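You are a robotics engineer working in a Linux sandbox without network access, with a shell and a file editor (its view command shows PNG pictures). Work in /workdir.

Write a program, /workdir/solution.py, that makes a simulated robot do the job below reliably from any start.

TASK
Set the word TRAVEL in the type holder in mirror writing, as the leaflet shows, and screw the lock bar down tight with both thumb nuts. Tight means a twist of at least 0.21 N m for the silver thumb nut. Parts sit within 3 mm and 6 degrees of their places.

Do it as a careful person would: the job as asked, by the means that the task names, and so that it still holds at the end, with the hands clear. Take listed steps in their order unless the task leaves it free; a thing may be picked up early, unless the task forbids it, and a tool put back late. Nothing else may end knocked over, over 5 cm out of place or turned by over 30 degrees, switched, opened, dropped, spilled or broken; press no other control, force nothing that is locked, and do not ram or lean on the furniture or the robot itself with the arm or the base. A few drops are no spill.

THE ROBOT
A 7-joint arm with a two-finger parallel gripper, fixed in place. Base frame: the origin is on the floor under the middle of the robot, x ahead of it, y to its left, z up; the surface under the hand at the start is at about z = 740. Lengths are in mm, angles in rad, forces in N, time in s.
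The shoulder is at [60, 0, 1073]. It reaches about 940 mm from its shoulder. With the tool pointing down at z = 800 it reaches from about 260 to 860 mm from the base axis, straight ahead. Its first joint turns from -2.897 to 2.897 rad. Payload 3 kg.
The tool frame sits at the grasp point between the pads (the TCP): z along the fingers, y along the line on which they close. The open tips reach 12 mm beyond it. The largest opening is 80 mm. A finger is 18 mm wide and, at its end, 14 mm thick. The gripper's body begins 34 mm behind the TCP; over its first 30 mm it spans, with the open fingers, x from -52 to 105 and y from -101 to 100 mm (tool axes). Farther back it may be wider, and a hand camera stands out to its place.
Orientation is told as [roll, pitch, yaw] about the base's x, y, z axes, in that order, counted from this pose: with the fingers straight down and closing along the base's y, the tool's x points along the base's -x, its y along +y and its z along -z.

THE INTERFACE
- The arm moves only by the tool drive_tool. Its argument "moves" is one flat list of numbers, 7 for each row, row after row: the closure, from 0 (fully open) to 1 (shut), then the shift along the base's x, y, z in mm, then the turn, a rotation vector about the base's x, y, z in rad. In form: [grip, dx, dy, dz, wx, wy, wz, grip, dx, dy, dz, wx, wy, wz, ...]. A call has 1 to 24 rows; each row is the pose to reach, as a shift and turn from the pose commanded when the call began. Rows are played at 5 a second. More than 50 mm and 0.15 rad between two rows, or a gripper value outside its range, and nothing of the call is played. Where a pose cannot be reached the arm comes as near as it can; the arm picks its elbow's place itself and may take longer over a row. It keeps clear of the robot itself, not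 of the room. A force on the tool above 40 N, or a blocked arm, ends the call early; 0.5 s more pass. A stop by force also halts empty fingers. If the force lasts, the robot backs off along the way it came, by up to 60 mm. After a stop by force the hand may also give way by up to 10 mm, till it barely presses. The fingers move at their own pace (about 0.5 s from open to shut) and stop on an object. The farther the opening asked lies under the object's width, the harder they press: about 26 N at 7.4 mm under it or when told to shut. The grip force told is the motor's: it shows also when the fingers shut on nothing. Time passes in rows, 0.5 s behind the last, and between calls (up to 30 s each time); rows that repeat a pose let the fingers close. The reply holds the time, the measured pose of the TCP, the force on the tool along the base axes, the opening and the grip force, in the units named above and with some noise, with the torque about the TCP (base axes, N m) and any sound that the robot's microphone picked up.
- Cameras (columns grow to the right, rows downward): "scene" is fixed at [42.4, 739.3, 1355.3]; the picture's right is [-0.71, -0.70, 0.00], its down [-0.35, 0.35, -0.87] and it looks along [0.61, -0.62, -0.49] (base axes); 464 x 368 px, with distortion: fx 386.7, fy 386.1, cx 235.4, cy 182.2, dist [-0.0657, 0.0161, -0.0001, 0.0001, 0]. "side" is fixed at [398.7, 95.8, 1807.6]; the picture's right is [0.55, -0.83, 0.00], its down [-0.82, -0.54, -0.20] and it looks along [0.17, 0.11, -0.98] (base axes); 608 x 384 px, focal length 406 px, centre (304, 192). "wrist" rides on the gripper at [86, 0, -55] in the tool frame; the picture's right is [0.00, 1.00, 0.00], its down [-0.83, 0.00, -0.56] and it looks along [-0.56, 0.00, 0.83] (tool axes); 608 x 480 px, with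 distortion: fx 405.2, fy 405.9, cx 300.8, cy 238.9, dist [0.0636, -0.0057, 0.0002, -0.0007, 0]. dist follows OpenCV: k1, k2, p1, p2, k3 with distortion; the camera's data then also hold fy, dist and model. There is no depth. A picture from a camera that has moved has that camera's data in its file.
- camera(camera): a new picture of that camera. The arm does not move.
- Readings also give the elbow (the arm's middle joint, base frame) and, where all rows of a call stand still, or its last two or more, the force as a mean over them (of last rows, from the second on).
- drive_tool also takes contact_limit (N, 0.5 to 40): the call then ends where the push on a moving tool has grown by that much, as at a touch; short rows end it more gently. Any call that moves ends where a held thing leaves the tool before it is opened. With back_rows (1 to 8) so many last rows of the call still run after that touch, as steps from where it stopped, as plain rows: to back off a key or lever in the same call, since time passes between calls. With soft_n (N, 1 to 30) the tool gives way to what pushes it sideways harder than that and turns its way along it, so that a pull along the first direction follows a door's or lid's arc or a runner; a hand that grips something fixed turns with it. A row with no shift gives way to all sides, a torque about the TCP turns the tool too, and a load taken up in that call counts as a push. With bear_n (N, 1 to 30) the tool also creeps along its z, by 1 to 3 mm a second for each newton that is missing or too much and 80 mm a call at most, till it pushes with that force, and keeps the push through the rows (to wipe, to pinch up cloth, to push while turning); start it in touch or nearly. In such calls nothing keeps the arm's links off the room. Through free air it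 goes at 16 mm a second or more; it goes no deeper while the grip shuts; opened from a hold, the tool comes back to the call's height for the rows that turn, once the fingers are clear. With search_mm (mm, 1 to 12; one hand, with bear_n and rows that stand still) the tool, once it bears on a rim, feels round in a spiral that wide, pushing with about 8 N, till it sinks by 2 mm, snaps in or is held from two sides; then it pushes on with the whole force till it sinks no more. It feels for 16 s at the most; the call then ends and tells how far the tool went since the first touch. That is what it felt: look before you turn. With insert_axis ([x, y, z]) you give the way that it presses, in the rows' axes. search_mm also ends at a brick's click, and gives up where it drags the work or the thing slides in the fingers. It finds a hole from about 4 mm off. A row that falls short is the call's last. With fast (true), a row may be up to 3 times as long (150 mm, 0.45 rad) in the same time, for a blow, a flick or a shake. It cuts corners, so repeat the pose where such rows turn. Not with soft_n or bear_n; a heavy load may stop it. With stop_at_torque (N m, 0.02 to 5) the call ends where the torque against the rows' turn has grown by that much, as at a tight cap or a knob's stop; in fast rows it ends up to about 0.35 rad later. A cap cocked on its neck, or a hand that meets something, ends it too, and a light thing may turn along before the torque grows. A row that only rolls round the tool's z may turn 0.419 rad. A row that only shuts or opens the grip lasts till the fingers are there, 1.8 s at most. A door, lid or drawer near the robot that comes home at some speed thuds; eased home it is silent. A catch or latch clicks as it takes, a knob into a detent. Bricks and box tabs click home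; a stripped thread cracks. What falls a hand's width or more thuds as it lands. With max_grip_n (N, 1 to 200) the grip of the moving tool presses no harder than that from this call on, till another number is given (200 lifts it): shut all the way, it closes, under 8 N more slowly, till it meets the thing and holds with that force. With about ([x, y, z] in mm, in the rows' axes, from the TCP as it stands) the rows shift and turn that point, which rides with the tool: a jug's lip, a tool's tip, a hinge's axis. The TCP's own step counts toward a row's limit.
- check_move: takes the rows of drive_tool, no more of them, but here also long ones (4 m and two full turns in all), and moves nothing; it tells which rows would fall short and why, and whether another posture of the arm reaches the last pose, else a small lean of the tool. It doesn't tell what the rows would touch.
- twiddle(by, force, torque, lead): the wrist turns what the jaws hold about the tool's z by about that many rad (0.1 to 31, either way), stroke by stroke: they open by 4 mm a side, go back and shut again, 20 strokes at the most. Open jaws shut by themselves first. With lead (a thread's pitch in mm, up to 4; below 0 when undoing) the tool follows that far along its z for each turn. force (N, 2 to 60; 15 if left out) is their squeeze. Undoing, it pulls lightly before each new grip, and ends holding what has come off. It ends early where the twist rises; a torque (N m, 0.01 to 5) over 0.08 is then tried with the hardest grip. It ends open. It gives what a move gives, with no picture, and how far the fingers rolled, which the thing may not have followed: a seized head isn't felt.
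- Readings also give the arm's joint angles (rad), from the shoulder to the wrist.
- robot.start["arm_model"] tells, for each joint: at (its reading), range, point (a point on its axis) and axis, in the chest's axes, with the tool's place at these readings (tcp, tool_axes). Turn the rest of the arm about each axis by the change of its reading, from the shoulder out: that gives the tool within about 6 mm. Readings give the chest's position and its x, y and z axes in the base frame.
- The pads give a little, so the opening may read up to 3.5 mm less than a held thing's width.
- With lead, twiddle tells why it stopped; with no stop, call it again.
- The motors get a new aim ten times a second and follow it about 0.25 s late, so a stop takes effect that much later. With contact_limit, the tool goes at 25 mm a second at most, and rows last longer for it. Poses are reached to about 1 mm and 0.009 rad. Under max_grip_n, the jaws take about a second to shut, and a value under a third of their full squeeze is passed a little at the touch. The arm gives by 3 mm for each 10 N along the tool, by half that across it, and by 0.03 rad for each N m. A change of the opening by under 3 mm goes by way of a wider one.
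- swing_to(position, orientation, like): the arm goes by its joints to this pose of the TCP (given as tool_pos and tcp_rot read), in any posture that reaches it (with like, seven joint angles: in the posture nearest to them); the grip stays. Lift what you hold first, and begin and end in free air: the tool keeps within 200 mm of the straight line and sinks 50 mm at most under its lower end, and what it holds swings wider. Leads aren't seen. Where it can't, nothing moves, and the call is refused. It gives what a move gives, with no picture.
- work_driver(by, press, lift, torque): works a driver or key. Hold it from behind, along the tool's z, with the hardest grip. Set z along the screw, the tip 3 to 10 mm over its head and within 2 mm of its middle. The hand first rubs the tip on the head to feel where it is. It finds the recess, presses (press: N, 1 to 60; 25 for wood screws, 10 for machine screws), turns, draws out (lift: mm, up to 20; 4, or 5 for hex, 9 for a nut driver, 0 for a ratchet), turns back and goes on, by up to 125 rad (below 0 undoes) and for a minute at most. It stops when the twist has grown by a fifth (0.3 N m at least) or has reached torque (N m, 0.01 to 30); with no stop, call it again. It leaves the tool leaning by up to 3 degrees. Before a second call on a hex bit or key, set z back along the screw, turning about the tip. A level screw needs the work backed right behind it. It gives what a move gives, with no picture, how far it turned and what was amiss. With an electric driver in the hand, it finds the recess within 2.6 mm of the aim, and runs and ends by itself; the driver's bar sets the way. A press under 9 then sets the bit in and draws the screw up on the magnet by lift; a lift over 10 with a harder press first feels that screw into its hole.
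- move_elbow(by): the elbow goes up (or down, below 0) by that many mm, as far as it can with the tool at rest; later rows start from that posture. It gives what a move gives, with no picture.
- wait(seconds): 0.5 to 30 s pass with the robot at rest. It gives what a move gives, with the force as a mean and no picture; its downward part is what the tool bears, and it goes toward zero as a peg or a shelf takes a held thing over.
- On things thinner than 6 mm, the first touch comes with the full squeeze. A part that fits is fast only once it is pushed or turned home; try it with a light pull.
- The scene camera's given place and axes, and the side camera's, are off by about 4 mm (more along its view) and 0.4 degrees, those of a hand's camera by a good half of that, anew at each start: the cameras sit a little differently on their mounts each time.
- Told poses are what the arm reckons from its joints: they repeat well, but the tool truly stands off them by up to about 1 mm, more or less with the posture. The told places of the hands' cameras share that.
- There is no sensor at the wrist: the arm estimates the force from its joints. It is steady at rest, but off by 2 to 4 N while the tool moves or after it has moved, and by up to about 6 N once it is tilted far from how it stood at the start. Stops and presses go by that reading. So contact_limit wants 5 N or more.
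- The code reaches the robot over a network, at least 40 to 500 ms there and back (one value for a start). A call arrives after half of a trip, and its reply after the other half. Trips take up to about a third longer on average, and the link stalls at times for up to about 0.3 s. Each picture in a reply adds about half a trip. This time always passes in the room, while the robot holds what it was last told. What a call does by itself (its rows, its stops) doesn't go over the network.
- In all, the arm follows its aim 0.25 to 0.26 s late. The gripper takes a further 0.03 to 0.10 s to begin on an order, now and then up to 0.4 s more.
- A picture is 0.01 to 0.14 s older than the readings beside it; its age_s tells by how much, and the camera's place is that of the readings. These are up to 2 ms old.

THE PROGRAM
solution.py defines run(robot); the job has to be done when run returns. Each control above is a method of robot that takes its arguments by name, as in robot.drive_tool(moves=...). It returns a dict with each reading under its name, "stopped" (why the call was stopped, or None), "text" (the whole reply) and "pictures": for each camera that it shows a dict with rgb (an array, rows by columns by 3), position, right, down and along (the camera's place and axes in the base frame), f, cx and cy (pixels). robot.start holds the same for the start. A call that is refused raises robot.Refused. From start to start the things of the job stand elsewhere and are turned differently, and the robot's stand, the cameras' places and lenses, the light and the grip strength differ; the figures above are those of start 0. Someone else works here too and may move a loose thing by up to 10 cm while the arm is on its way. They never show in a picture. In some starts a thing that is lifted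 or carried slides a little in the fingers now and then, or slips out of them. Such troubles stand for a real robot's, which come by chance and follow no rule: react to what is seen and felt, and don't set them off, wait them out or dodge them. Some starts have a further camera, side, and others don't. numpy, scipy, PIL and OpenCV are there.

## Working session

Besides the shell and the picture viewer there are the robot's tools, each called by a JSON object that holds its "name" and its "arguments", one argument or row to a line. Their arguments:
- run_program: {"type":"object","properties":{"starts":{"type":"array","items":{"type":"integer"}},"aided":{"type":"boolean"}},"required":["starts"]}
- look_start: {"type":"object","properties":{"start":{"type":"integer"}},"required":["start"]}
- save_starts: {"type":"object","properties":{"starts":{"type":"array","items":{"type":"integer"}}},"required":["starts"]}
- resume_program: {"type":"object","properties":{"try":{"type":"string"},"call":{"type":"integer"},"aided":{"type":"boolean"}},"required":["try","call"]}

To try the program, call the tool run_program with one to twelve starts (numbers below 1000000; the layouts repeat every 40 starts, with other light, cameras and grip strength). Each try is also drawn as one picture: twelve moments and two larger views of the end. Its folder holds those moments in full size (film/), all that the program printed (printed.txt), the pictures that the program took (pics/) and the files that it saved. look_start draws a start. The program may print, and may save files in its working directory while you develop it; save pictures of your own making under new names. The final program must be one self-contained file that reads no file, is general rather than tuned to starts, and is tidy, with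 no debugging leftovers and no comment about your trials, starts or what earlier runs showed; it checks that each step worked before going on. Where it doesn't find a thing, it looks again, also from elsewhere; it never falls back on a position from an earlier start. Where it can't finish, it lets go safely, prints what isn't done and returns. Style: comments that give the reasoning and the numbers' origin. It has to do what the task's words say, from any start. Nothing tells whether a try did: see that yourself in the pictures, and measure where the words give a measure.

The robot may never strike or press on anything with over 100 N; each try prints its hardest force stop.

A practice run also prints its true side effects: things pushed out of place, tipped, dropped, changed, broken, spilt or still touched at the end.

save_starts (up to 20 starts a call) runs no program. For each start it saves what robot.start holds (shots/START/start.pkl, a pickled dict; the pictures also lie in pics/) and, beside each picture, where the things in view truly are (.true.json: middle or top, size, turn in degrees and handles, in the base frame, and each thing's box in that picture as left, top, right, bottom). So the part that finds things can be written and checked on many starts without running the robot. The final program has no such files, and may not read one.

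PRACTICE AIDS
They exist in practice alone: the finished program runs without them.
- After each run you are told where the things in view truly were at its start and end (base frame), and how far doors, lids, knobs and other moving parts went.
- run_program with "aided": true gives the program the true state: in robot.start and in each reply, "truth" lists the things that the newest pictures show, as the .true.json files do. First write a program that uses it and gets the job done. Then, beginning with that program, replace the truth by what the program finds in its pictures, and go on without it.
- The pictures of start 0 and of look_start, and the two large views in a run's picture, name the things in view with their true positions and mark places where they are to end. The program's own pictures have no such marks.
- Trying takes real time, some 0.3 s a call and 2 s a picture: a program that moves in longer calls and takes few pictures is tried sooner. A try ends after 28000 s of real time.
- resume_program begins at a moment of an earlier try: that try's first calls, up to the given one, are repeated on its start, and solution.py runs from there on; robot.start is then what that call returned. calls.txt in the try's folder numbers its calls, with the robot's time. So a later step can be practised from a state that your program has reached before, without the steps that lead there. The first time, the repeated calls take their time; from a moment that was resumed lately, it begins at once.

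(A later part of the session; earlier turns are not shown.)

```bash
cd /workdir && cat src/a_core.py src/b_shapes.py src/c_parts.py
```

```text
"""Set TRAVEL in the type holder, lay the lock bar on and tighten both thumb nuts.

The program keeps a box model of the bench and fits it to the edges in the hand camera's
pictures. Every part is measured just before it is gripped, again in the fingers and once more
where it was put. A part that cannot go to its place from where it lies (on its side, leaning,
hemmed in) is first set down on a free spot and gripped anew.

Lengths are in mm, angles in rad. Poses are 4 x 4 matrices in the base frame. The frames of
board, holder, bar and types have x to the right and y away as seen from the holder's front,
and their origin in the middle of the underside.
"""
import itertools

import cv2
import numpy as np
from scipy.spatial.transform import Rotation

DEG = np.pi / 180
X, Y, Z = np.eye(3)


class Trouble(Exception):
    """A step did not go as planned; the caller looks again and tries anew."""


class Missing(Trouble):
    """A thing was not found, even after looking everywhere."""


# ---------------------------------------------------------------- poses

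def turn(vector):
    return cv2.Rodrigues(np.asarray(vector, float))[0]


def turn_vector(matrix):
    return Rotation.from_matrix(matrix).as_rotvec()


def pose(rotation=None, position=(0, 0, 0)):
    T = np.eye(4)
    if rotation is not None:
        T[:3, :3] = rotation
    T[:3, 3] = position
    return T


def inverse(T):
    return pose(T[:3, :3].T, -T[:3, 3] @ T[:3, :3])


def apply(T, points):
    return np.asarray(points, float) @ T[:3, :3].T + T[:3, 3]


def local(T, points):
    return (np.asarray(points, float) - T[:3, 3]) @ T[:3, :3]


def shifted(T, by):
    return pose(T[:3, :3], T[:3, 3] + by)


def nudged(T, step):
    """T after a shift (step[:3]) and a turn (step[3:]), both in its own axes."""
    return T @ pose(turn(step[3:]), step[:3])


def offset(A, B):
    """The step that nudges A into B."""
    D = inverse(A) @ B
    return np.r_[D[:3, 3], turn_vector(D[:3, :3])]


def apart(A, B):
    """Distance and angle between two poses."""
    step = offset(A, B)
    return norm(step[:3]), norm(step[3:])


def heading(T):
    return np.arctan2(T[1, 0], T[0, 0])


def levelled(T):
    return pose(turn(heading(T) * Z), T[:3, 3])


def tilt(T):
    return np.arccos(np.clip(T[2, 2], -1, 1))


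def norm(v):
    return np.linalg.norm(v, axis=-1)


def unit(v):
    return v / np.maximum(norm(v), 1e-9)[..., None]


def wrapped(angle, around=0.0):
    return (angle - around + np.pi) % (2 * np.pi) - np.pi + around


def swing(a, b):
    """Rotation vector of the shortest turn from direction a to direction b."""
    axis = np.cross(a, b)
    return unit(axis) * np.arctan2(norm(axis), a @ b)


def grid(xs, ys, z):
    """Points on a level plane, as rows of y by columns of x."""
    return np.stack(np.broadcast_arrays(np.asarray(xs)[None], np.asarray(ys)[:, None], z), -1)


# ---------------------------------------------------------------- shapes

def box(xs, ys, zs):
    """A box as (pose of its middle, half sizes); one number stands for the span from -it to it."""
    low, high = np.array([(-s, s) if np.isscalar(s) else s for s in (xs, ys, zs)], float).T
    return pose(None, (low + high) / 2), abs(high - low) / 2


def placed(T, boxes, grow=0.0):
    return [(T @ middle, half + grow) for middle, half in boxes]


def distance_to(boxes, points):
    """Distance from each point to the nearest box, below zero inside one."""
    nearest = np.full(points.shape[:-1], np.inf)
    for middle, half in boxes:
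        out = abs(local(middle, points)) - half
        nearest = np.minimum(nearest, norm(np.maximum(out, 0)) + np.minimum(out.max(-1), 0))
    return nearest


def hidden(boxes, points, eye):
    """Which points have a box between them and the eye."""
    result = np.zeros(points.shape[:-1], bool)
    for middle, half in boxes:
        start = local(middle, eye)
        ray = local(middle, points) - start + 1e-9
        a, b = (-half - start) / ray, (half - start) / ray
        enter, leave = np.minimum(a, b).max(-1), np.maximum(a, b).min(-1)
        result |= (enter < leave) & (enter < 1) & (leave > 0)
    return result


def stacked(boxes):
    return tuple(np.array(column) for column in zip(*boxes))


def clearances(frames, halves, obstacles, enough=15.0):
    """For each row of boxes, the gap to the nearest obstacle, by the separating axis test."""
    halves = np.broadcast_to(halves, frames.shape[:2] + (3,))
    middles, radii = frames[..., :3, 3].copy(), norm(halves)
    gaps = np.full(frames.shape[:2], enough)
    for middle, half in obstacles:
        near = (distance_to([(middle, half)], middles) - radii < enough) & (gaps.min(1, keepdims=True) > 0)
        seen = inverse(middle) @ frames[near]
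        own = seen[:, :3, :3].transpose(0, 2, 1)
        crossed = unit(np.cross(own[:, :, None], np.eye(3)).reshape(-1, 9, 3))
        axes = np.concatenate([own, np.broadcast_to(np.eye(3), own.shape), crossed], 1)
        along = abs(axes @ seen[:, :3])
        split = along[..., 3] - (along[..., :3] * halves[near][:, None]).sum(2) - abs(axes) @ half
        gaps[near] = np.minimum(gaps[near], split.max(1))
    return gaps.min(1)


def room(poses, boxes, obstacles, enough=15.0):
    """The clearance of one set of boxes at each of many poses."""
    frames, halves = stacked(boxes)
    return clearances(np.reshape(poses, (-1, 1, 4, 4)) @ frames, halves, obstacles, enough)


def skin(boxes, spacing):
    """Points spread over the surfaces of boxes, corners and edges included."""
    clouds = []
    for middle, half in boxes:
        ticks = [np.linspace(-1, 1, int(2 * h / spacing) + 2) for h in half]
        points = np.array(list(itertools.product(*ticks)))
        clouds.append(apply(middle, points[abs(points).max(1) == 1] * half))
    return np.concatenate(clouds)


def rectangle(half_x, half_y, x=0.0):
    return np.array([(-1, -1), (1, -1), (1, 1), (-1, 1)]) * (half_x, half_y) + (x, 0)


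def polygon(radius, sides, x=0.0):
    angles = (np.arange(sides) + 0.5) * 2 * np.pi / sides
    return radius * np.c_[np.cos(angles), np.sin(angles)] + (x, 0)


def rim(outline, z, up=1):
    """Edges round a level face, as (end, end, normal, normal, seen only in outline)."""
    corners = np.c_[outline, np.full(len(outline), z)]
    return [(a, b, up * Z, unit(np.cross(b - a, Z)), False)
            for a, b in zip(corners, np.roll(corners, -1, 0))]


def hole(outline, z, up=1):
    return [(a, b, face, face, False) for a, b, face, _, _ in rim(outline, z, up)]


def uprights(outline, low, high, rounded=False):
    sides = rim(outline, low)
    return [(after[0], after[0] + (high - low) * Z, before[3], after[3], rounded)
            for before, after in zip(sides[-1:] + sides[:-1], sides)]


def prism(outline, low, high, rounded=False):
    return rim(outline, low, -1) + uprights(outline, low, high, rounded) + rim(outline, high)


def placed_edges(T, edges):
    return [(apply(T, a), apply(T, b), T[:3, :3] @ first, T[:3, :3] @ second, rounded)
            for a, b, first, second, rounded in edges]


class Shape:
    """Boxes that a thing fills, boxes that surely hide what is behind, and points on its edges."""

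    def __init__(self, boxes, edges, spacing, opaque=None, symmetry=1, fillet=0.0, play=0.0):
        self.boxes, self.edges, self.fillet = boxes, edges, fillet
        self.play = play  # how far an edge may rightly stand off the model
        self.twins = [pose(turn(2 * np.pi * k / symmetry * Z)) for k in range(symmetry)]
        self.opaque = boxes if opaque is None else opaque
        rows = []
        for a, b, first, second, rounded in edges:
            count = max(1, round(norm(b - a) / spacing))
            rows += [(a + (b - a) * (k + 1) / (count + 1), unit(b - a), first, second, rounded)
                     for k in range(count)]
        self.points, self.tangents, self.first, self.second, self.rounded = map(np.array, zip(*rows))
        self.skin = skin(boxes, 6)
        self.middle = (self.skin.min(0) + self.skin.max(0)) / 2


# ---------------------------------------------------------------- the things, as measured in close pictures

WORD = "TRAVEL"  # the leaflet sets it in this order, from the right pocket to the left one
BENCH_Z = 740.0  # from the task; the true height is taken from the holder once that is seen
BOARD_THICKNESS = 10.0
BOARD_HALF = np.array([340.0, 140.0])
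POCKET_PITCH, POCKET_FLOOR, HOLDER_TOP = 24.5, 14.0, 29.2
POCKETS = np.array([pose(None, ((2.5 - k) * POCKET_PITCH, 0, POCKET_FLOOR)) for k in range(6)])
STUD_X, STUD_TOP = 100.0, 52.0
FOOT_TOP, TYPE_HEIGHT = 15.5, 38.0
BAR_THICKNESS, NUT_HEIGHT = 6.0, 14.0
THREAD_START, NUT_SEAT = 42.0, 36.0  # a nut's underside where the thread takes it, and on the bar; found by touch

BAR_RESTS = [box((75 * s, 85 * s), (50, 90), (0, 12)) for s in (-1, 1)]  # two blocks fixed to the board
BAR_HOME = pose(None, (0, 70, 12))
HOLDER = Shape(
    [box(120, 35, (0, POCKET_FLOOR)), box(115, 21, (0, HOLDER_TOP))]
    + [box((x - 3, x + 3), 3, (0, STUD_TOP)) for x in (-STUD_X, STUD_X)],
    rim(rectangle(115, 21), HOLDER_TOP)
    + [e for x in POCKETS[:, 0, 3] for e in hole(rectangle(10.4, 10.4, x), HOLDER_TOP)]
    + [e for x in (-STUD_X, STUD_X) for e in uprights(polygon(3, 24, x), 31, 50, True)],
    spacing=3.0, opaque=[box(115, 21, (0, HOLDER_TOP))])
TYPE = Shape(
    [box(10, 10, (0, FOOT_TOP)), box(9, 8, (FOOT_TOP, TYPE_HEIGHT))],
    prism(rectangle(10, 10), 0, FOOT_TOP) + uprights(rectangle(9, 8), 17, TYPE_HEIGHT) + rim(rectangle(9, 8), TYPE_HEIGHT),
    spacing=1.4, fillet=0.9)
BAR = Shape(
    [box(115, (8.55 * s, 17 * s), (0, BAR_THICKNESS)) for s in (-1, 1)]
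    + [box((73.4 * s, 115 * s), 8.55, (0, BAR_THICKNESS)) for s in (-1, 1)],
    prism(rectangle(115, 17), 0, BAR_THICKNESS) + hole(rectangle(73.4, 8.55), BAR_THICKNESS)
    + [e for x in (-STUD_X, STUD_X) for e in hole(polygon(3.3, 24, x), BAR_THICKNESS)],
    spacing=2.5, opaque=[box(115, 17, (0, BAR_THICKNESS))], symmetry=2)
# Six slabs from flat to flat make up the twelve-sided head; the boss is below it.
NUT = Shape(
    [b for k in range(6) for b in placed(pose(turn(30 * DEG * k * Z)), [box(13.52, 3.62, (4, NUT_HEIGHT))])]
    + [box(5.5, 5.5, (0, 4))],
    prism(polygon(14, 12), 4, NUT_HEIGHT, True) + hole(polygon(3.15, 16), NUT_HEIGHT)
    + rim(polygon(7.5, 24), 0, -1) + uprights(polygon(7.5, 24), 0, 4, True) + hole(polygon(3.15, 16), 0, -1),
    spacing=1.4, symmetry=12)

# The A3 sheet leans back at 63 degrees. Its frame has x along its foot and y up the sheet.
LEAFLET_LEAN = pose(turn(63 * DEG * X))
LEAFLET_HALF, LEAFLET_LENGTH, LEAFLET_COLUMN = 210.0, 297.0, 101.0

# The letters as they show on the types' faces, 0.6 mm to a character. F and K are spares.
GLYPH_NAMES, GLYPH_STEP = "TRAVELFK", 0.6
GLYPH_ART = """
   ...............   |        ...........  |         ...         |   ...       ....... |
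 .++++++++++++++++.  |     ..+++++++++++.. |        .+++.        | .++++.     .++++++. |
 .+#++++####+++++++. |    .++#+++++####+.  |       .+###+.       |  .+#+.     .+####+. |
 .++....+###+. ..++. |    +###+.  .+###.   |       .#####.       |   +++       +####.  |
 .++   .+###+   .++. |   .+##+.   .+###.   |       +###+++.      |   .++.     .+###+   |
 ...   .+###+    ..  |   .###+.   .+###.   |      .+###+++.      |    ++.     .####.   |
  .    .+###+        |   .###+.   .+###.   |      .###+..+.      |    .++.   .+###+.   |
       .+###+        |   .+##+.   .+###.   |     .+###+ .++.     |    .++.   .+###.    |
       .+###+        |    +###+.  .+###.   |     .+###. .++.     |     +++  .+###+.    |
       .+###+        |    .+###++++####.   |     +###+.  .++     |     .++. .+###.     |
       .+###+        |     .+###+++####.   |    .+###+....++.    |      ++..+###+.     |
       .+###+        |     .+###+..+###.   |    .#####++++#+.    |      .++.+###+      |
       .+###+        |     .###+. .+###.   |   .+###+++++++++.   |      .+++###+.      |
       .+###+        |    .+###.  .+###.   |   .+###.     .++.   |       ++####+.      |
       .+###+        |   .+###+.  .+###.   |   +###+.      .++   |       .+###+.       |
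       .+###+.       |   +####.   .+###.   |  .+###+       .++.  |        +###+.       |
      ..+###+..      | ..+###+   ..+###+.  |  .####+.      .+++. |        .###+        |
     ..++###++..     |..+###+.   .++##++.. | .+####+.     .++#+. |        .+#+.        |
     .....+....      | ......    ........  | ........      ..... |         .+.         |
     .............   |            ......   |    .............    |  .....     ........ |
   .++++++++++++++.  |          .++++++++. |   .+++++++++++++.   | ..++++.   .+++++++. |
   .+++++++++###+..  |          ..+####+.  |   .++....++###++.   |  ..+#+.    .+####+. |
   .++.    .+###+.   |            .+###.   |   .+.    .+###+.    |    .+++     .###+.  |
   .+.      +###+    |            .+###.   |   .+.     .###+.    |     .+++.   .###+.  |
    ..      +###+    |            .+###.   |   ..      +###+     |      .+++.  .###+.  |
      ..    +###+.   |            .+###.   |           +###+.    |        +++. .###+.  |
      ...  .+###+.   |            .+###.   |     ...   +###+.    |        .+#+..###+.  |
     .+++...+###+.   |            .+###.   |     .+.. .+###+     |       .+###++###+.  |
     .+#++++####+.   |            .+###.   |     .+++++####+     |       .#########+.  |
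     .+++...+###+.   |            .+###.   |     .+++++####+     |      .+###+++###+.  |
      ...  .+###+.   |            .+###.   |     .++...+###+     |     .+###+...###+.  |
       .   .+###+.   |            .+##+.   |     ...  .+###+     |    .+####+  .###+.  |
   ..      .+###+.   |   ...      .+##+.   |          .+###+     |    .####+.  .###+.  |
  .+.      .+###+.   |   .+.      .+##+.   |          .+###+     |   .+###+.   .###+.  |
  .++.     .+###+.   |   .++.     .+###.   |          .+###+     |  .+###+.    .###+.  |
  .+++......+###+.   |   .+++.....+####+.  |         ..####+.    |..+####.   ..+####.. |
  .++#++++++####++.  |   .+++++++++####++. |        .++####++.   |.++###+.   .++####++ |
   ................  |    ...............  |        ......+..    | ......    ......... |
"""
GLYPH_CELLS = np.array([[[" .+#".index(c) for c in cell] for cell in line.split("|")[:4]]
                        for line in GLYPH_ART.strip("\n").split("\n")], np.float32)
GLYPHS = {name: np.pad(np.split(GLYPH_CELLS, 2)[k // 4][:, k % 4], 1) for k, name in enumerate(GLYPH_NAMES)}

DOWN = np.diag([-1.0, 1.0, -1.0])  # the tool's axes at roll = pitch = yaw = 0


def fingers(opening):
    """The fingers in the tool's frame: the pad, the slanting part and the root of each."""
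    steps = [(9, 0, 14, (-6, 12)), (9.5, 0.5, 19, (-14, -6)), (10, 6, 26, (-34, -14))]
    return [box(half, (side * (opening / 2 + inner), side * (opening / 2 + outer)), zs)
            for side in (-1, 1) for half, inner, outer, zs in steps]


# Body, rear box, camera, its stalk and the wrist, measured in the scene camera, with 2.5 mm to spare.
HAND_BODY = placed(np.eye(4), [box((-25, 22), 102, (-110, -34)), box((-55, -25), 17, (-83, -46)),
                               (pose(turn(-34 * DEG * Y), (94, 0, -66)), np.array([13, 14, 13])),
                               box((22, 85), 6, (-100, -68)), box(25, 102, (-155, -110)),
                               box(50, 50, (-290, -110))], 2.5)


def hand(opening):
    return fingers(opening) + HAND_BODY
```

```bash
cd /workdir && cat src/d_vision.py src/e_find.py
```

```text
# ---------------------------------------------------------------- pictures

def sample(image, pixels):
    flat = np.ascontiguousarray(pixels, np.float32).reshape(-1, 2)
    count = len(flat)
    # OpenCV takes at most 32767 rows or columns, so the points are laid out in rows of 1024.
    rows = np.pad(flat, ((0, 1024 - count % 1024), (0, 0))).reshape(-1, 1024, 2)
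    values = cv2.remap(image, rows, None, cv2.INTER_LINEAR, borderMode=cv2.BORDER_REPLICATE)
    return values.reshape((-1,) + image.shape[2:])[:count].reshape(pixels.shape[:-1] + image.shape[2:])


def ramp(value, low, high):
    return np.clip((value - low) / (high - low), 0, 1)


def told_pose(picture):
    axes = np.array([picture["right"], picture["down"], picture["along"]]).T
    return pose(Rotation.from_matrix(axes).as_matrix(), picture["position"])


class View:
    """A picture with its camera, its colour maps and the fingers that stand in it."""

    def __init__(self, picture, correction=np.eye(4), fingers=()):
        self.told = told_pose(picture)
        self.camera = self.told @ correction
        self.fingers = list(fingers)
        self.focal = np.array([picture["f"], picture.get("fy", picture["f"])])
        self.centre = np.array([picture["cx"], picture["cy"]])
        self.lens = np.array(picture.get("dist", np.zeros(5)), float)
        self.rgb = cv2.GaussianBlur(np.asarray(picture["rgb"], np.float32), (0, 0), 0.7)
        self.size = np.array(self.rgb.shape[1::-1])
        self.grey = self.rgb.mean(2)
        # Log ratios of the channels hardly change in the hand's shadow. Board and bench are
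        # equally yellow and fill most of a picture, so the median gives the colour cast.
        r, g, b = np.moveaxis(np.log(self.rgb + 4), 2, 0)
        cast = np.clip(np.median((r + g) / 2 - b), -0.25, 0.3)
        # Grey things and the board, which is 0.26 less red, give two peaks; the grey one is set to zero.
        greys, some = np.arange(-0.18, 0.14, 0.005), (r - g)[::6, ::6].reshape(-1, 1)
        votes = ramp(-abs(abs(some - greys + 0.13) - 0.13), -0.05, 0).sum(0)
        self.redness = (r - g - greys[votes.argmax()]).astype(np.float32)
        # Brass reads 1.0 to 1.6 on this scale, wood and the types' faces up to 0.5.
        self.brass = ramp(np.minimum(r, g) - b - cast, 0.45, 0.75).astype(np.float32)
        self.glare = self.rgb[..., :2].min(2) > 240

    @property
    def eye(self):
        return self.camera[:3, 3]

    def project(self, points, camera=None):
        seen = local(self.camera if camera is None else camera, points)
        x, y = np.moveaxis(seen[..., :2] / np.maximum(seen[..., 2:], 1), -1, 0)
        k1, k2, p1, p2, k3 = self.lens
        r2 = np.minimum(x * x + y * y, 1.5)  # the lens model folds back far outside the picture
        bend = 1 + r2 * (k1 + r2 * (k2 + r2 * k3))
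        bent = np.stack([x * bend + 2 * p1 * x * y + p2 * (r2 + 2 * x * x),
                         y * bend + 2 * p2 * x * y + p1 * (r2 + 2 * y * y)], -1)
        return np.where(seen[..., 2:] > 1, bent * self.focal + self.centre, -1e3).clip(-1e4, 1e4)

    def rays(self, pixels):
        flat = (np.reshape(pixels, (-1, 1, 2)) - self.centre) / self.focal
        straight = cv2.undistortPoints(flat, np.eye(3), self.lens)[:, 0]
        return unit(np.c_[straight, np.ones(len(straight))]) @ self.camera[:3, :3].T

    def on_level(self, pixels, z):
        rays = self.rays(pixels)
        return self.eye + rays * ((z - self.eye[2]) / np.minimum(rays[:, 2:], -1e-3))

    def scale(self, point):
        """Pixels per mm at a point."""
        return self.focal[0] / max(local(self.camera, point)[2], 1)

    def shows(self, points, blockers=(), margin=4):
        pixels = self.project(points)
        inside = ((pixels > margin) & (pixels < self.size - 1 - margin)).all(-1)
        return inside & ~hidden(self.fingers + list(blockers), points, self.eye)


def match_edges(shape, T, view, blockers, reach):
    """Pair a shape's visible edge points with the nearest strong colour step across them.

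    Gives the points, the pixels found, the edges' normals in the picture and weights from 0 to 1.
    """
    eye = local(T, view.eye)
    sight = unit(eye - shape.points)
    first, second = (sight * shape.first).sum(1) > 0.03, (sight * shape.second).sum(1) > 0.03
    keep = np.where(shape.rounded, first ^ second, first | second)
    keep &= ~hidden(placed(np.eye(4), shape.opaque, -0.05), shape.points, eye)
    keep &= view.shows(apply(T, shape.points), blockers)
    # A rounded-off edge shows where the line of sight grazes it or, between two seen faces, at its middle.
    corner, graze = shape.first + shape.second, unit(np.cross(shape.tangents, sight))
    out = np.where((first & second)[:, None], unit(corner), graze * np.sign((graze * corner).sum(1, keepdims=True)))
    points = (shape.points + shape.fillet * (out - corner))[keep]
    pixels = view.project(apply(T, points))
    along = unit(view.project(apply(T, points + 0.5 * shape.tangents[keep])) - pixels)
    normals = along[:, ::-1] * (1, -1)

    steps = np.arange(-reach - 1, reach + 1.1, 0.5)
    line = pixels[:, None] + steps[:, None] * normals[:, None]
    colours = sum(sample(view.rgb, line + k * along[:, None]) for k in (-1.5, 0, 1.5)) / 3
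    slope = colours[:, 2:] - colours[:, :-2]
    # A change of hue counts threefold: shadows and the board's grid only change the brightness.
    strength = norm(3 * slope - 2 * slope.mean(2, keepdims=True))
    left, middle, right = strength[:, :-2], strength[:, 1:-1], strength[:, 2:]
    peak = (middle >= left) & (middle > right)
    where = steps[2:-2] + peak * 0.25 * (right - left) / np.maximum(2 * middle - left - right, 1e-6)
    contrast = middle / (colours[:, 2:-2].mean(2) + 40)
    merit = peak * np.sqrt(np.minimum(contrast, 0.4)) * np.exp(-(where / reach) ** 2)
    best = np.arange(len(points)), merit.argmax(1)
    weights = peak[best] * ramp(contrast[best], 0.03, 0.12)
    return points, pixels + where[best][:, None] * normals, normals, weights


def misses(match, T, view, camera=None):
    points, found, normals, _ = match
    return ((view.project(apply(T, points), camera) - found) * normals).sum(1)


def robust_step(errors, weights, priors, count, spread):
    """Gauss-Newton on pixel errors, with Cauchy weights against wrong pairs."""
    step = np.zeros(count)
    for _ in range(2):
        both = np.r_[errors(step), priors(step)]
        slopes = np.array([np.r_[errors(step + d), priors(step + d)] - both
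                           for d in 1e-4 * np.eye(count)]).T / 1e-4
        trust = np.ones(len(both))
        trust[:len(weights)] = weights / (1 + (both[:len(weights)] / spread) ** 2)
        step -= np.linalg.solve(slopes.T * trust @ slopes, slopes.T * trust @ both)
    return step


def drift(shape, A, B, axes=np.eye(3)):
    """How a shape's middle shifts and how it turns from pose A to pose B, in the given axes."""
    shift = apply(B, shape.middle) - apply(A, shape.middle)
    return np.r_[shift @ axes, turn_vector(B[:3, :3] @ A[:3, :3].T) @ axes]


FREE = np.array([20, 20, 20, 0.5, 0.5, 0.5])
LEVEL = np.array([20, 20, 0.3, 0.001, 0.001, 0.5])  # resting flat at a known height


def fit(shape, T, views, blockers=(), slack=FREE, prior=None, axes=np.eye(3), reaches=(6, 4, 2.5, 1.5)):
    """Pull a pose onto the edges in the views. Gives it with the share of edges that agree.

    slack tells how far the pose may shift along and turn about the axes, away from the prior.
    """
    prior = T if prior is None else prior

    def strayed(step):
        return drift(shape, prior, nudged(T, step), axes) / slack

    for reach in reaches:
        pairs = [(match_edges(shape, T, view, blockers, reach), view) for view in views]
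        weights = np.concatenate([match[3] for match, _ in pairs])
        if len(weights) < 12:
            return T, 0.0

        def errors(step):
            moved = nudged(T, step)
            return np.concatenate([misses(match, moved, view) for match, view in pairs])

        T = nudged(T, robust_step(errors, weights, strayed, 6, reach / 3))
    play = shape.play * max(view.scale(apply(T, shape.middle)) for view in views)
    return T, float(np.mean(weights * ramp(play - abs(errors(np.zeros(6))), -1.6, -0.4)))


# ---------------------------------------------------------------- finding things

def find_board(views, z):
    """The green board's pose from a top view of its level, or None."""
    step = 4.0
    xs, ys = np.arange(-300, 1200, step), np.arange(-1100, 1100, step)
    points = grid(xs, ys, z)
    green = np.zeros(points.shape[:2], bool)
    for view in views:
        green |= view.shows(points) & (abs(sample(view.redness, view.project(points)) + 0.26) < 0.11)
    # Bridge the grid lines, drop specks, and bridge the parts that stand on the board.
    mask = green.astype(np.uint8)
    for operation, size in ((cv2.MORPH_CLOSE, 3), (cv2.MORPH_OPEN, 5), (cv2.MORPH_CLOSE, 19)):
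        mask = cv2.morphologyEx(mask, operation, np.ones((size, size)))
    for contour in cv2.findContours(mask, cv2.RETR_EXTERNAL, cv2.CHAIN_APPROX_SIMPLE)[0]:
        (column, row), size, angle = cv2.minAreaRect(contour)
        if abs(np.sort(size)[::-1] * step - 2 * BOARD_HALF).max() < 60:
            middle = np.array([xs[0] + column * step, ys[0] + row * step, z])
            axes = turn((angle + 90 * (size[0] < size[1])) * DEG * Z)
            return pose(axes if axes[:, 1] @ middle > 0 else axes @ turn(np.pi * Z), middle)
    return None


def fit_lengthwise(shape, near, views, blockers=(), slack=FREE, span=POCKET_PITCH / 2):
    """The long edges of holder and bar agree with any shift along them, so the fit starts from many."""
    fits = [fit(shape, near @ pose(None, x * X), views, blockers, slack, reaches=(9, 6, 4, 4, 2.5, 1.5))
            for x in 4 * np.arange(-(span // 4), span // 4 + 1)]
    return max(fits, key=lambda f: f[1] - 0.04 * apart(near, f[0])[0] / span)


def find_holder(view, near, span, shape=HOLDER):
    """The holder within span of a pose, found by its row of dark pockets or its red stripe, or None."""
    x, y = np.meshgrid(np.arange(-130.0, 131), np.arange(-40.0, 20))
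    pockets = (abs(x % POCKET_PITCH - POCKET_PITCH / 2) < 10.4) & (abs(x) < 3 * POCKET_PITCH) & (abs(y) < 10.4)
    stripe = (abs(x) < 118) & (abs(y + 29) < 4.5)
    guesses = [near]
    for image, z, pattern, window in ((-np.log(view.grey + 10), HOLDER_TOP, pockets, np.s_[21:, 40:-40]),
                                      (ramp(view.redness, 0.3, 0.9), POCKET_FLOOR, stripe, np.s_[:19, :])):
        template = cv2.GaussianBlur(pattern.astype(np.float32), (0, 0), 1)[window]
        patch = grid(*[np.arange(v[window].min() - span, v[window].max() + span + 1) for v in (x, y)], z)
        found = []
        for angle in np.arange(-span, span + 1, 5) * 0.3 * DEG:
            frame = near @ pose(turn(angle * Z))
            scores = cv2.matchTemplate(sample(image, view.project(apply(frame, patch))), template, cv2.TM_CCOEFF)
            found += [(scores[row, column], frame @ pose(None, (column - span, row - span, 0)))
                      for row, column in enumerate(scores.argmax(1))]
        for _ in range(3):  # the bar's rails look much like the stripe
            guesses.append(max(found, key=lambda f: f[0])[1])
            found = [f for f in found if abs(local(guesses[-1], f[1][:3, 3])[1]) > 8]
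    T, agreement = max((fit_lengthwise(shape, guess, [view]) for guess in guesses), key=lambda f: f[1])
    if agreement < 0.75:
        return None
    # The red stripe marks the front.
    front, back = sample(view.redness, view.project(apply(T, grid(range(-60, 61, 10), (-29, 29), POCKET_FLOOR))))
    return T @ pose(turn(np.pi * Z)) if back.mean() > front.mean() + 0.3 else T


def calibrate(views, holders):
    """The hand camera's error on its mount, and the holder's pose, from views from several sides.

    Only the right correction puts the holder in the same place in all of them. Each view
    gets a little play of its own for the arm's error in that posture.
    """
    matches = [match_edges(HOLDER, T, view, (), 1.5) for view, T in zip(views, holders)]
    weights = np.concatenate([match[3] / (1 + (misses(match, T, view) / 0.7) ** 2)
                              for match, view, T in zip(matches, views, holders)])
    level = levelled(holders[0])
    slack = np.r_[3, 3, 6, [0.006] * 3, 20, 20, 20, 0.002, 0.002, 0.1, ([0.3] * 3 + [0.002] * 3) * len(views)]

    def errors(step):
        holder = nudged(level, step[6:12])
        return np.concatenate([misses(match, holder, view, nudged(view.told, step[:6] + own))
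                               for match, view, own in zip(matches, views, step[12:].reshape(-1, 6))])

    step = robust_step(errors, weights, lambda step: step / slack, len(slack), np.inf)
    return nudged(np.eye(4), step[:6]), nudged(level, step[6:12] * (1, 1, 1, 0, 0, 1))


def find_leaflet(views, board):
    """The leaflet's frame, or None: first the line of its foot, then the rules between its panels."""
    ridges = []
    for view in views:
        around = cv2.morphologyEx(view.grey, cv2.MORPH_CLOSE, np.ones((9, 9)))
        ridges.append(np.minimum(1 - view.grey / np.maximum(around, 1), 0.2).astype(np.float32))

    def darkness(points):
        seen = np.array([view.shows(points) for view in views])
        values = np.array([sample(ridge, view.project(points)) for view, ridge in zip(views, ridges)])
        return (values * seen).sum(0) / np.maximum(seen.sum(0), 1)

    frames = [board @ pose(turn(angle * Z), (0, y, -BOARD_THICKNESS)) @ LEAFLET_LEAN
              for y in np.arange(150, 215, 1.5) for angle in np.arange(-6, 6.1, 0.4) * DEG]
    foot = grid(range(-280, 281, 10), (2, 11), 0).reshape(-1, 3)  # the sheet's edge and the lowest rule
    frame = frames[darkness(np.array([apply(T, foot) for T in frames])).mean(1).argmax()]
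    xs = np.arange(-450.0, 451)
    rules = np.median(darkness(apply(frame, grid(xs, range(14, 42, 3), 0))), 0)
    rules = np.lib.stride_tricks.sliding_window_view(np.pad(rules, 2), 5).max(1)
    edge = darkness(apply(frame, grid(xs, (1, 2, 3), 0))).max(0)
    shifts = np.arange(-240, 241)
    ruled = np.array([np.interp(s + LEAFLET_COLUMN * np.arange(-2, 3), xs, rules).mean() for s in shifts])
    edged = np.array([edge[abs(xs - s) < LEAFLET_HALF].mean() for s in shifts])
    best = (ruled + edged).argmax()
    return frame @ pose(None, (shifts[best], 0, 0)) if min(ruled[best], edged[best]) > 0.05 else None


def silhouette(view, boxes, grow=0.0):
    mask = np.zeros(view.grey.shape, np.uint8)
    corners = np.array(list(itertools.product((-1, 1), repeat=3)))
    for middle, half in boxes:
        # Long boxes are drawn in pieces, since their ends may lie behind the camera.
        pieces = int(np.ceil(half[0] / 20))
        for x in (2 * np.arange(pieces) + 1 - pieces) * half[0] / pieces:
            points = apply(middle, corners * (half / (pieces, 1, 1) + grow) + x * X)
            if local(view.camera, points)[:, 2].min() > 10:
                cv2.fillConvexPoly(mask, cv2.convexHull(view.project(points).round().astype(np.int32)), 1)
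    return mask > 0


def type_facets():
    """Patches of a type's surface: middles, normals times areas, and 1 for brass or below 0 for the face."""
    middles, areas, signs = [], [], []
    for (middle, half), inner in zip(TYPE.boxes, (1, -1)):
        for axis, side in itertools.product(range(3), (-1, 1)):
            if (axis, side) != (2, inner):
                for spot in itertools.product((-0.75, 0, 0.75), repeat=2):
                    middles.append(apply(middle, np.insert(np.array(spot, float), axis, side) * half))
                    areas.append(np.eye(3)[axis] * side * half.prod() / half[axis])
                    signs.append(-0.4 if (axis, side) == (2, 1) else 1.0)
    return np.array(middles), np.array(areas), np.array(signs)


FACETS, FACET_AREAS, FACET_SIGNS = type_facets()


def brass_cover(poses, views, maps, blockers=()):
    """For each pose of a type, how much brass it explains (maps run from -1 to 1), and the most it could."""
    axes, origins = poses[:, :3, :3], poses[:, :3, 3]
    points = np.einsum("nij,kj->nki", axes, FACETS) + origins[:, None]
    cover, most = 0.0, 1e-9
    for view, image in zip(views, maps):
        sight = unit(np.einsum("nji,nj->ni", axes, view.eye - origins) - TYPE.middle)
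        shown = np.maximum(sight @ FACET_AREAS.T, 0) * FACET_SIGNS * ~hidden(blockers, points, view.eye)
        cover += (shown * sample(image, view.project(points))).sum(1)
        most += abs(shown).sum(1)
    return cover, most


def about_middle(shape, T, rotation):
    """T turned about the shape's middle, in its own axes."""
    return T @ pose(rotation, shape.middle - rotation @ shape.middle)


def guess_type(views, maps, spot, levels):
    """Likely poses of a type near a spot, from hill climbing on the brass that they explain."""
    random = np.random.default_rng(0)

    def build(axes, middles):
        poses = np.tile(np.eye(4), (len(axes), 1, 1))
        poses[:, :3, :3], poses[:, :3, 3] = axes, middles - axes @ TYPE.middle
        return poses

    count, kept, tries = 3000, 40, 16
    lean = random.choice(np.array([0, 0, 0, 30, 60, 93, 93, 93, 93, 120, 180]) * DEG, count)
    spin = random.integers(0, 2, count) * 90 * DEG
    axes = Rotation.from_euler("ZYZ", np.c_[random.uniform(0, 2 * np.pi, count), lean, spin]).as_matrix()
    heights = random.choice(levels, count) + 19 * abs(np.cos(lean)) + 9 * np.sin(lean)
    middles = np.c_[spot[:2] + random.normal(0, 8, (count, 2)), heights]
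    soft = [cv2.GaussianBlur(image, (0, 0), 1.2 * view.scale(spot)) for view, image in zip(views, maps)]
    best = np.argsort(-brass_cover(build(axes, middles), views, soft)[0])
    # Upright poses show less brass than lying ones, so they get places of their own in the field.
    best = np.r_[best[lean[best] == 0][:kept // 5], best[lean[best] > 0][:kept - kept // 5]]
    axes, middles, upright = axes[best], middles[best], lean[best] == 0
    for spread in (3, 2, 1.5, 1, 0.7):
        steps = random.normal(0, spread, (kept, tries, 6)) * (1, 1, 0.3, 0.03, 0.03, 0.08)
        steps[:, 0] = 0
        steps[upright, :, 2:5] = 0
        new_axes = Rotation.from_rotvec(steps[..., 3:].reshape(-1, 3)).as_matrix() @ axes.repeat(tries, 0)
        new_middles = (middles[:, None] + steps[..., :3]).reshape(-1, 3)
        scores = brass_cover(build(new_axes, new_middles), views, soft)[0].reshape(kept, tries)
        best = np.arange(kept) * tries + scores.argmax(1)
        axes, middles = new_axes[best], new_middles[best]
    chosen = []
    for k in np.argsort(-scores.max(1)):
        rivals = [j for j in chosen if upright[j] == upright[k]]
        if len(rivals) < (2 if upright[k] else 5) and all(
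                norm(middles[k] - middles[j]) > 4 or axes[k, :, 2] @ axes[j, :, 2] < 0.95 for j in rivals):
            chosen.append(k)
    return list(build(axes[chosen], middles[chosen]))


def read_letter(T, views, blockers=()):
    """A type's letter or None, its pose with y toward the letter's top, and the pixels per mm on its face."""
    face = apply(T, TYPE_HEIGHT * Z)
    ticks = np.arange(-25, 25.1) * GLYPH_STEP / 2
    corners = apply(T, grid((-6, 6), (-6, 6), TYPE_HEIGHT + 0.5))

    def sharpness(view):
        return view.scale(face) * (unit(view.eye - face) @ T[:3, 2]) * view.shows(corners, blockers).all()

    view = max(views, key=sharpness)
    if sharpness(view) < 0.8:
        return None, T, 0.0
    patch = sample(view.grey, view.project(apply(T, grid(ticks, -ticks, TYPE_HEIGHT))))
    scores = []
    for name, glyph in GLYPHS.items():
        template = cv2.GaussianBlur(cv2.resize(glyph, None, fx=2, fy=2), (0, 0), 2.2 / sharpness(view))
        scores += [(cv2.matchTemplate(np.rot90(patch, -quarter).copy(), template, cv2.TM_CCOEFF_NORMED).max(),
                    name, quarter) for quarter in range(4)]
    (second, _, _), (best, name, quarter) = sorted(scores)[-2:]
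    # V and an upturned A correlate at 0.95, so the margin is taken on what each leaves unexplained.
    if best < 0.8 or best - second < min(0.04, 0.5 * (1 - best)):
        return None, T, 0.0
    return name, T @ pose(turn(90 * DEG * quarter * Z)), sharpness(view)


def nut_holes(view, z):
    """Pixels that look like a nut's hole, clearest first: a dark dot with even, bare metal all round."""
    found = []
    shade = np.log(view.grey + 10)
    dots = cv2.morphologyEx(shade, cv2.MORPH_BLACKHAT, np.ones((35, 35)))
    ring = polygon(1, 20)
    for depth in (0.2, 0.5):
        _, _, stats, centres = cv2.connectedComponentsWithStats((dots > depth).astype(np.uint8))
        for pixel, area in zip(centres[1:], stats[1:, cv2.CC_STAT_AREA]):
            if not 6 < area < 1200:
                continue
            scale = view.scale(view.on_level(pixel, z)[0])
            around = pixel + ring * 5.5 * scale
            metal, redness = sample(shade, around), sample(view.redness, around)
            clearness = np.percentile(metal, 10) - sample(shade, pixel) - 2 * metal.std()
            if (6 < area / scale ** 2 < 70 and clearness > 0.15 and -0.2 < np.median(redness) < 0.2
                    and sample(view.brass, around).mean() < 0.1
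                    and all(norm(pixel - other) > 5 for _, other in found)):
                found.append((clearness, pixel))
    return [pixel for _, pixel in sorted(found, key=lambda f: -f[0])]


def guess_nut(view, pixel, levels):
    """Poses of a nut whose hole shows at a pixel: flat or leaning any way, and either way up."""
    poses = []
    leans = [(0, 0)] + [(lean, way) for lean in (22, 47) for way in range(0, 360, 30)]
    for level, (lean, way) in itertools.product(levels, leans):
        axes = turn(way * DEG * Z) @ turn(lean * DEG * Y)
        mouth = view.on_level(pixel, level + NUT_HEIGHT + 2.5 * (lean > 0))[0]
        if axes[:, 2] @ unit(view.eye - mouth) > 0.2 and (lean == 0 or level == min(levels)):
            T = pose(axes, mouth - NUT_HEIGHT * axes[:, 2])
            poses += [T, about_middle(NUT, T, turn(np.pi * X))]
    return poses


def nut_rims(view, known):
    """Pixels of small colourless patches, clearly lighter or darker than all round, outside the known things."""
    around = cv2.medianBlur(view.grey.astype(np.uint8), 71)
    odd = (abs(np.log((view.grey + 10) / (around + 10.0))) > 0.2) & (abs(view.redness) < 0.1) & ~known
    _, _, stats, centres = cv2.connectedComponentsWithStats(cv2.morphologyEx(odd.astype(np.uint8), cv2.MORPH_OPEN, np.ones((5, 5))))
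    return [pixel for pixel, row in zip(centres, stats) if row[cv2.CC_STAT_AREA] > 50 and row[2:4].max() < 90]


def guess_standing_nut(view, pixel, levels):
    """Poses of a nut that stands on its rim at a pixel. Its faces then mirror the bench and hardly show the hole."""
    middles = [view.on_level(pixel, level + 13.5 + above)[0] - above * Z for level in levels for above in (0, 10)]
    return [about_middle(NUT, pose(None, middle - NUT.middle), turn(way * DEG * Z) @ turn(90 * DEG * Y))
            for middle in middles for way in range(0, 360, 30)]


def find_held(shape, expected, view, tool, opening, blockers):
    """The pose of the part in the fingers, and the share of its edges that agree."""
    axes = tool[:3, :3]
    # The pads let a part slide along x and z and pitch; the pair of them may stand 2 mm to one side.
    still, slid, pitched = (np.array([mm, 3, mm, 0.005, rad, 0.005]) for mm, rad in ((0.25, 0.002), (2, 0.002), (3, 0.1)))
    view.fingers = placed(tool, fingers(opening + 5))
    centred, _ = fit(shape, expected, [view], blockers, still, axes=axes, reaches=(9, 6, 4))
    aside = axes[:, 1] * drift(shape, expected, centred, axes)[1]
    # The pads bulge over the edges that they press on, so these are left out.
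    view.fingers = placed(shifted(tool, aside), fingers(opening + 1), 1.0)
    slides = list(itertools.product((0, -4, 4, -8, 8), (0, 3, 6, 9)))
    # One picture tells the pitch poorly, so each further freedom has to explain clearly more.
    stages = [(still, 0.0, [(0, 0, 0)]), (slid, 0.04, [(x, z, 0) for x, z in slides]),
              (pitched, 0.18, [(x, z, pitch * DEG) for x, z in slides for pitch in (0, -10, 10, -22, 22)])]
    fits = []
    for slack, toll, starts in stages:
        for x, z, pitch in starts:
            guess = shifted(nudged(tool, np.array([x, 0, z, 0, pitch, 0])) @ inverse(tool) @ expected, aside)
            T, agreement = fit(shape, guess, [view], blockers, slack, axes=axes, reaches=(8, 5, 2.5, 1.5))
            size = norm(drift(shape, expected, T, axes)[::2] * (1, 1, 25))
            fits.append((agreement - toll - 0.008 * size, T, agreement))
        merit, T, agreement = max(fits, key=lambda f: f[0])
        if merit > 0.8 - 5 * toll:
            break
    return T, agreement
```

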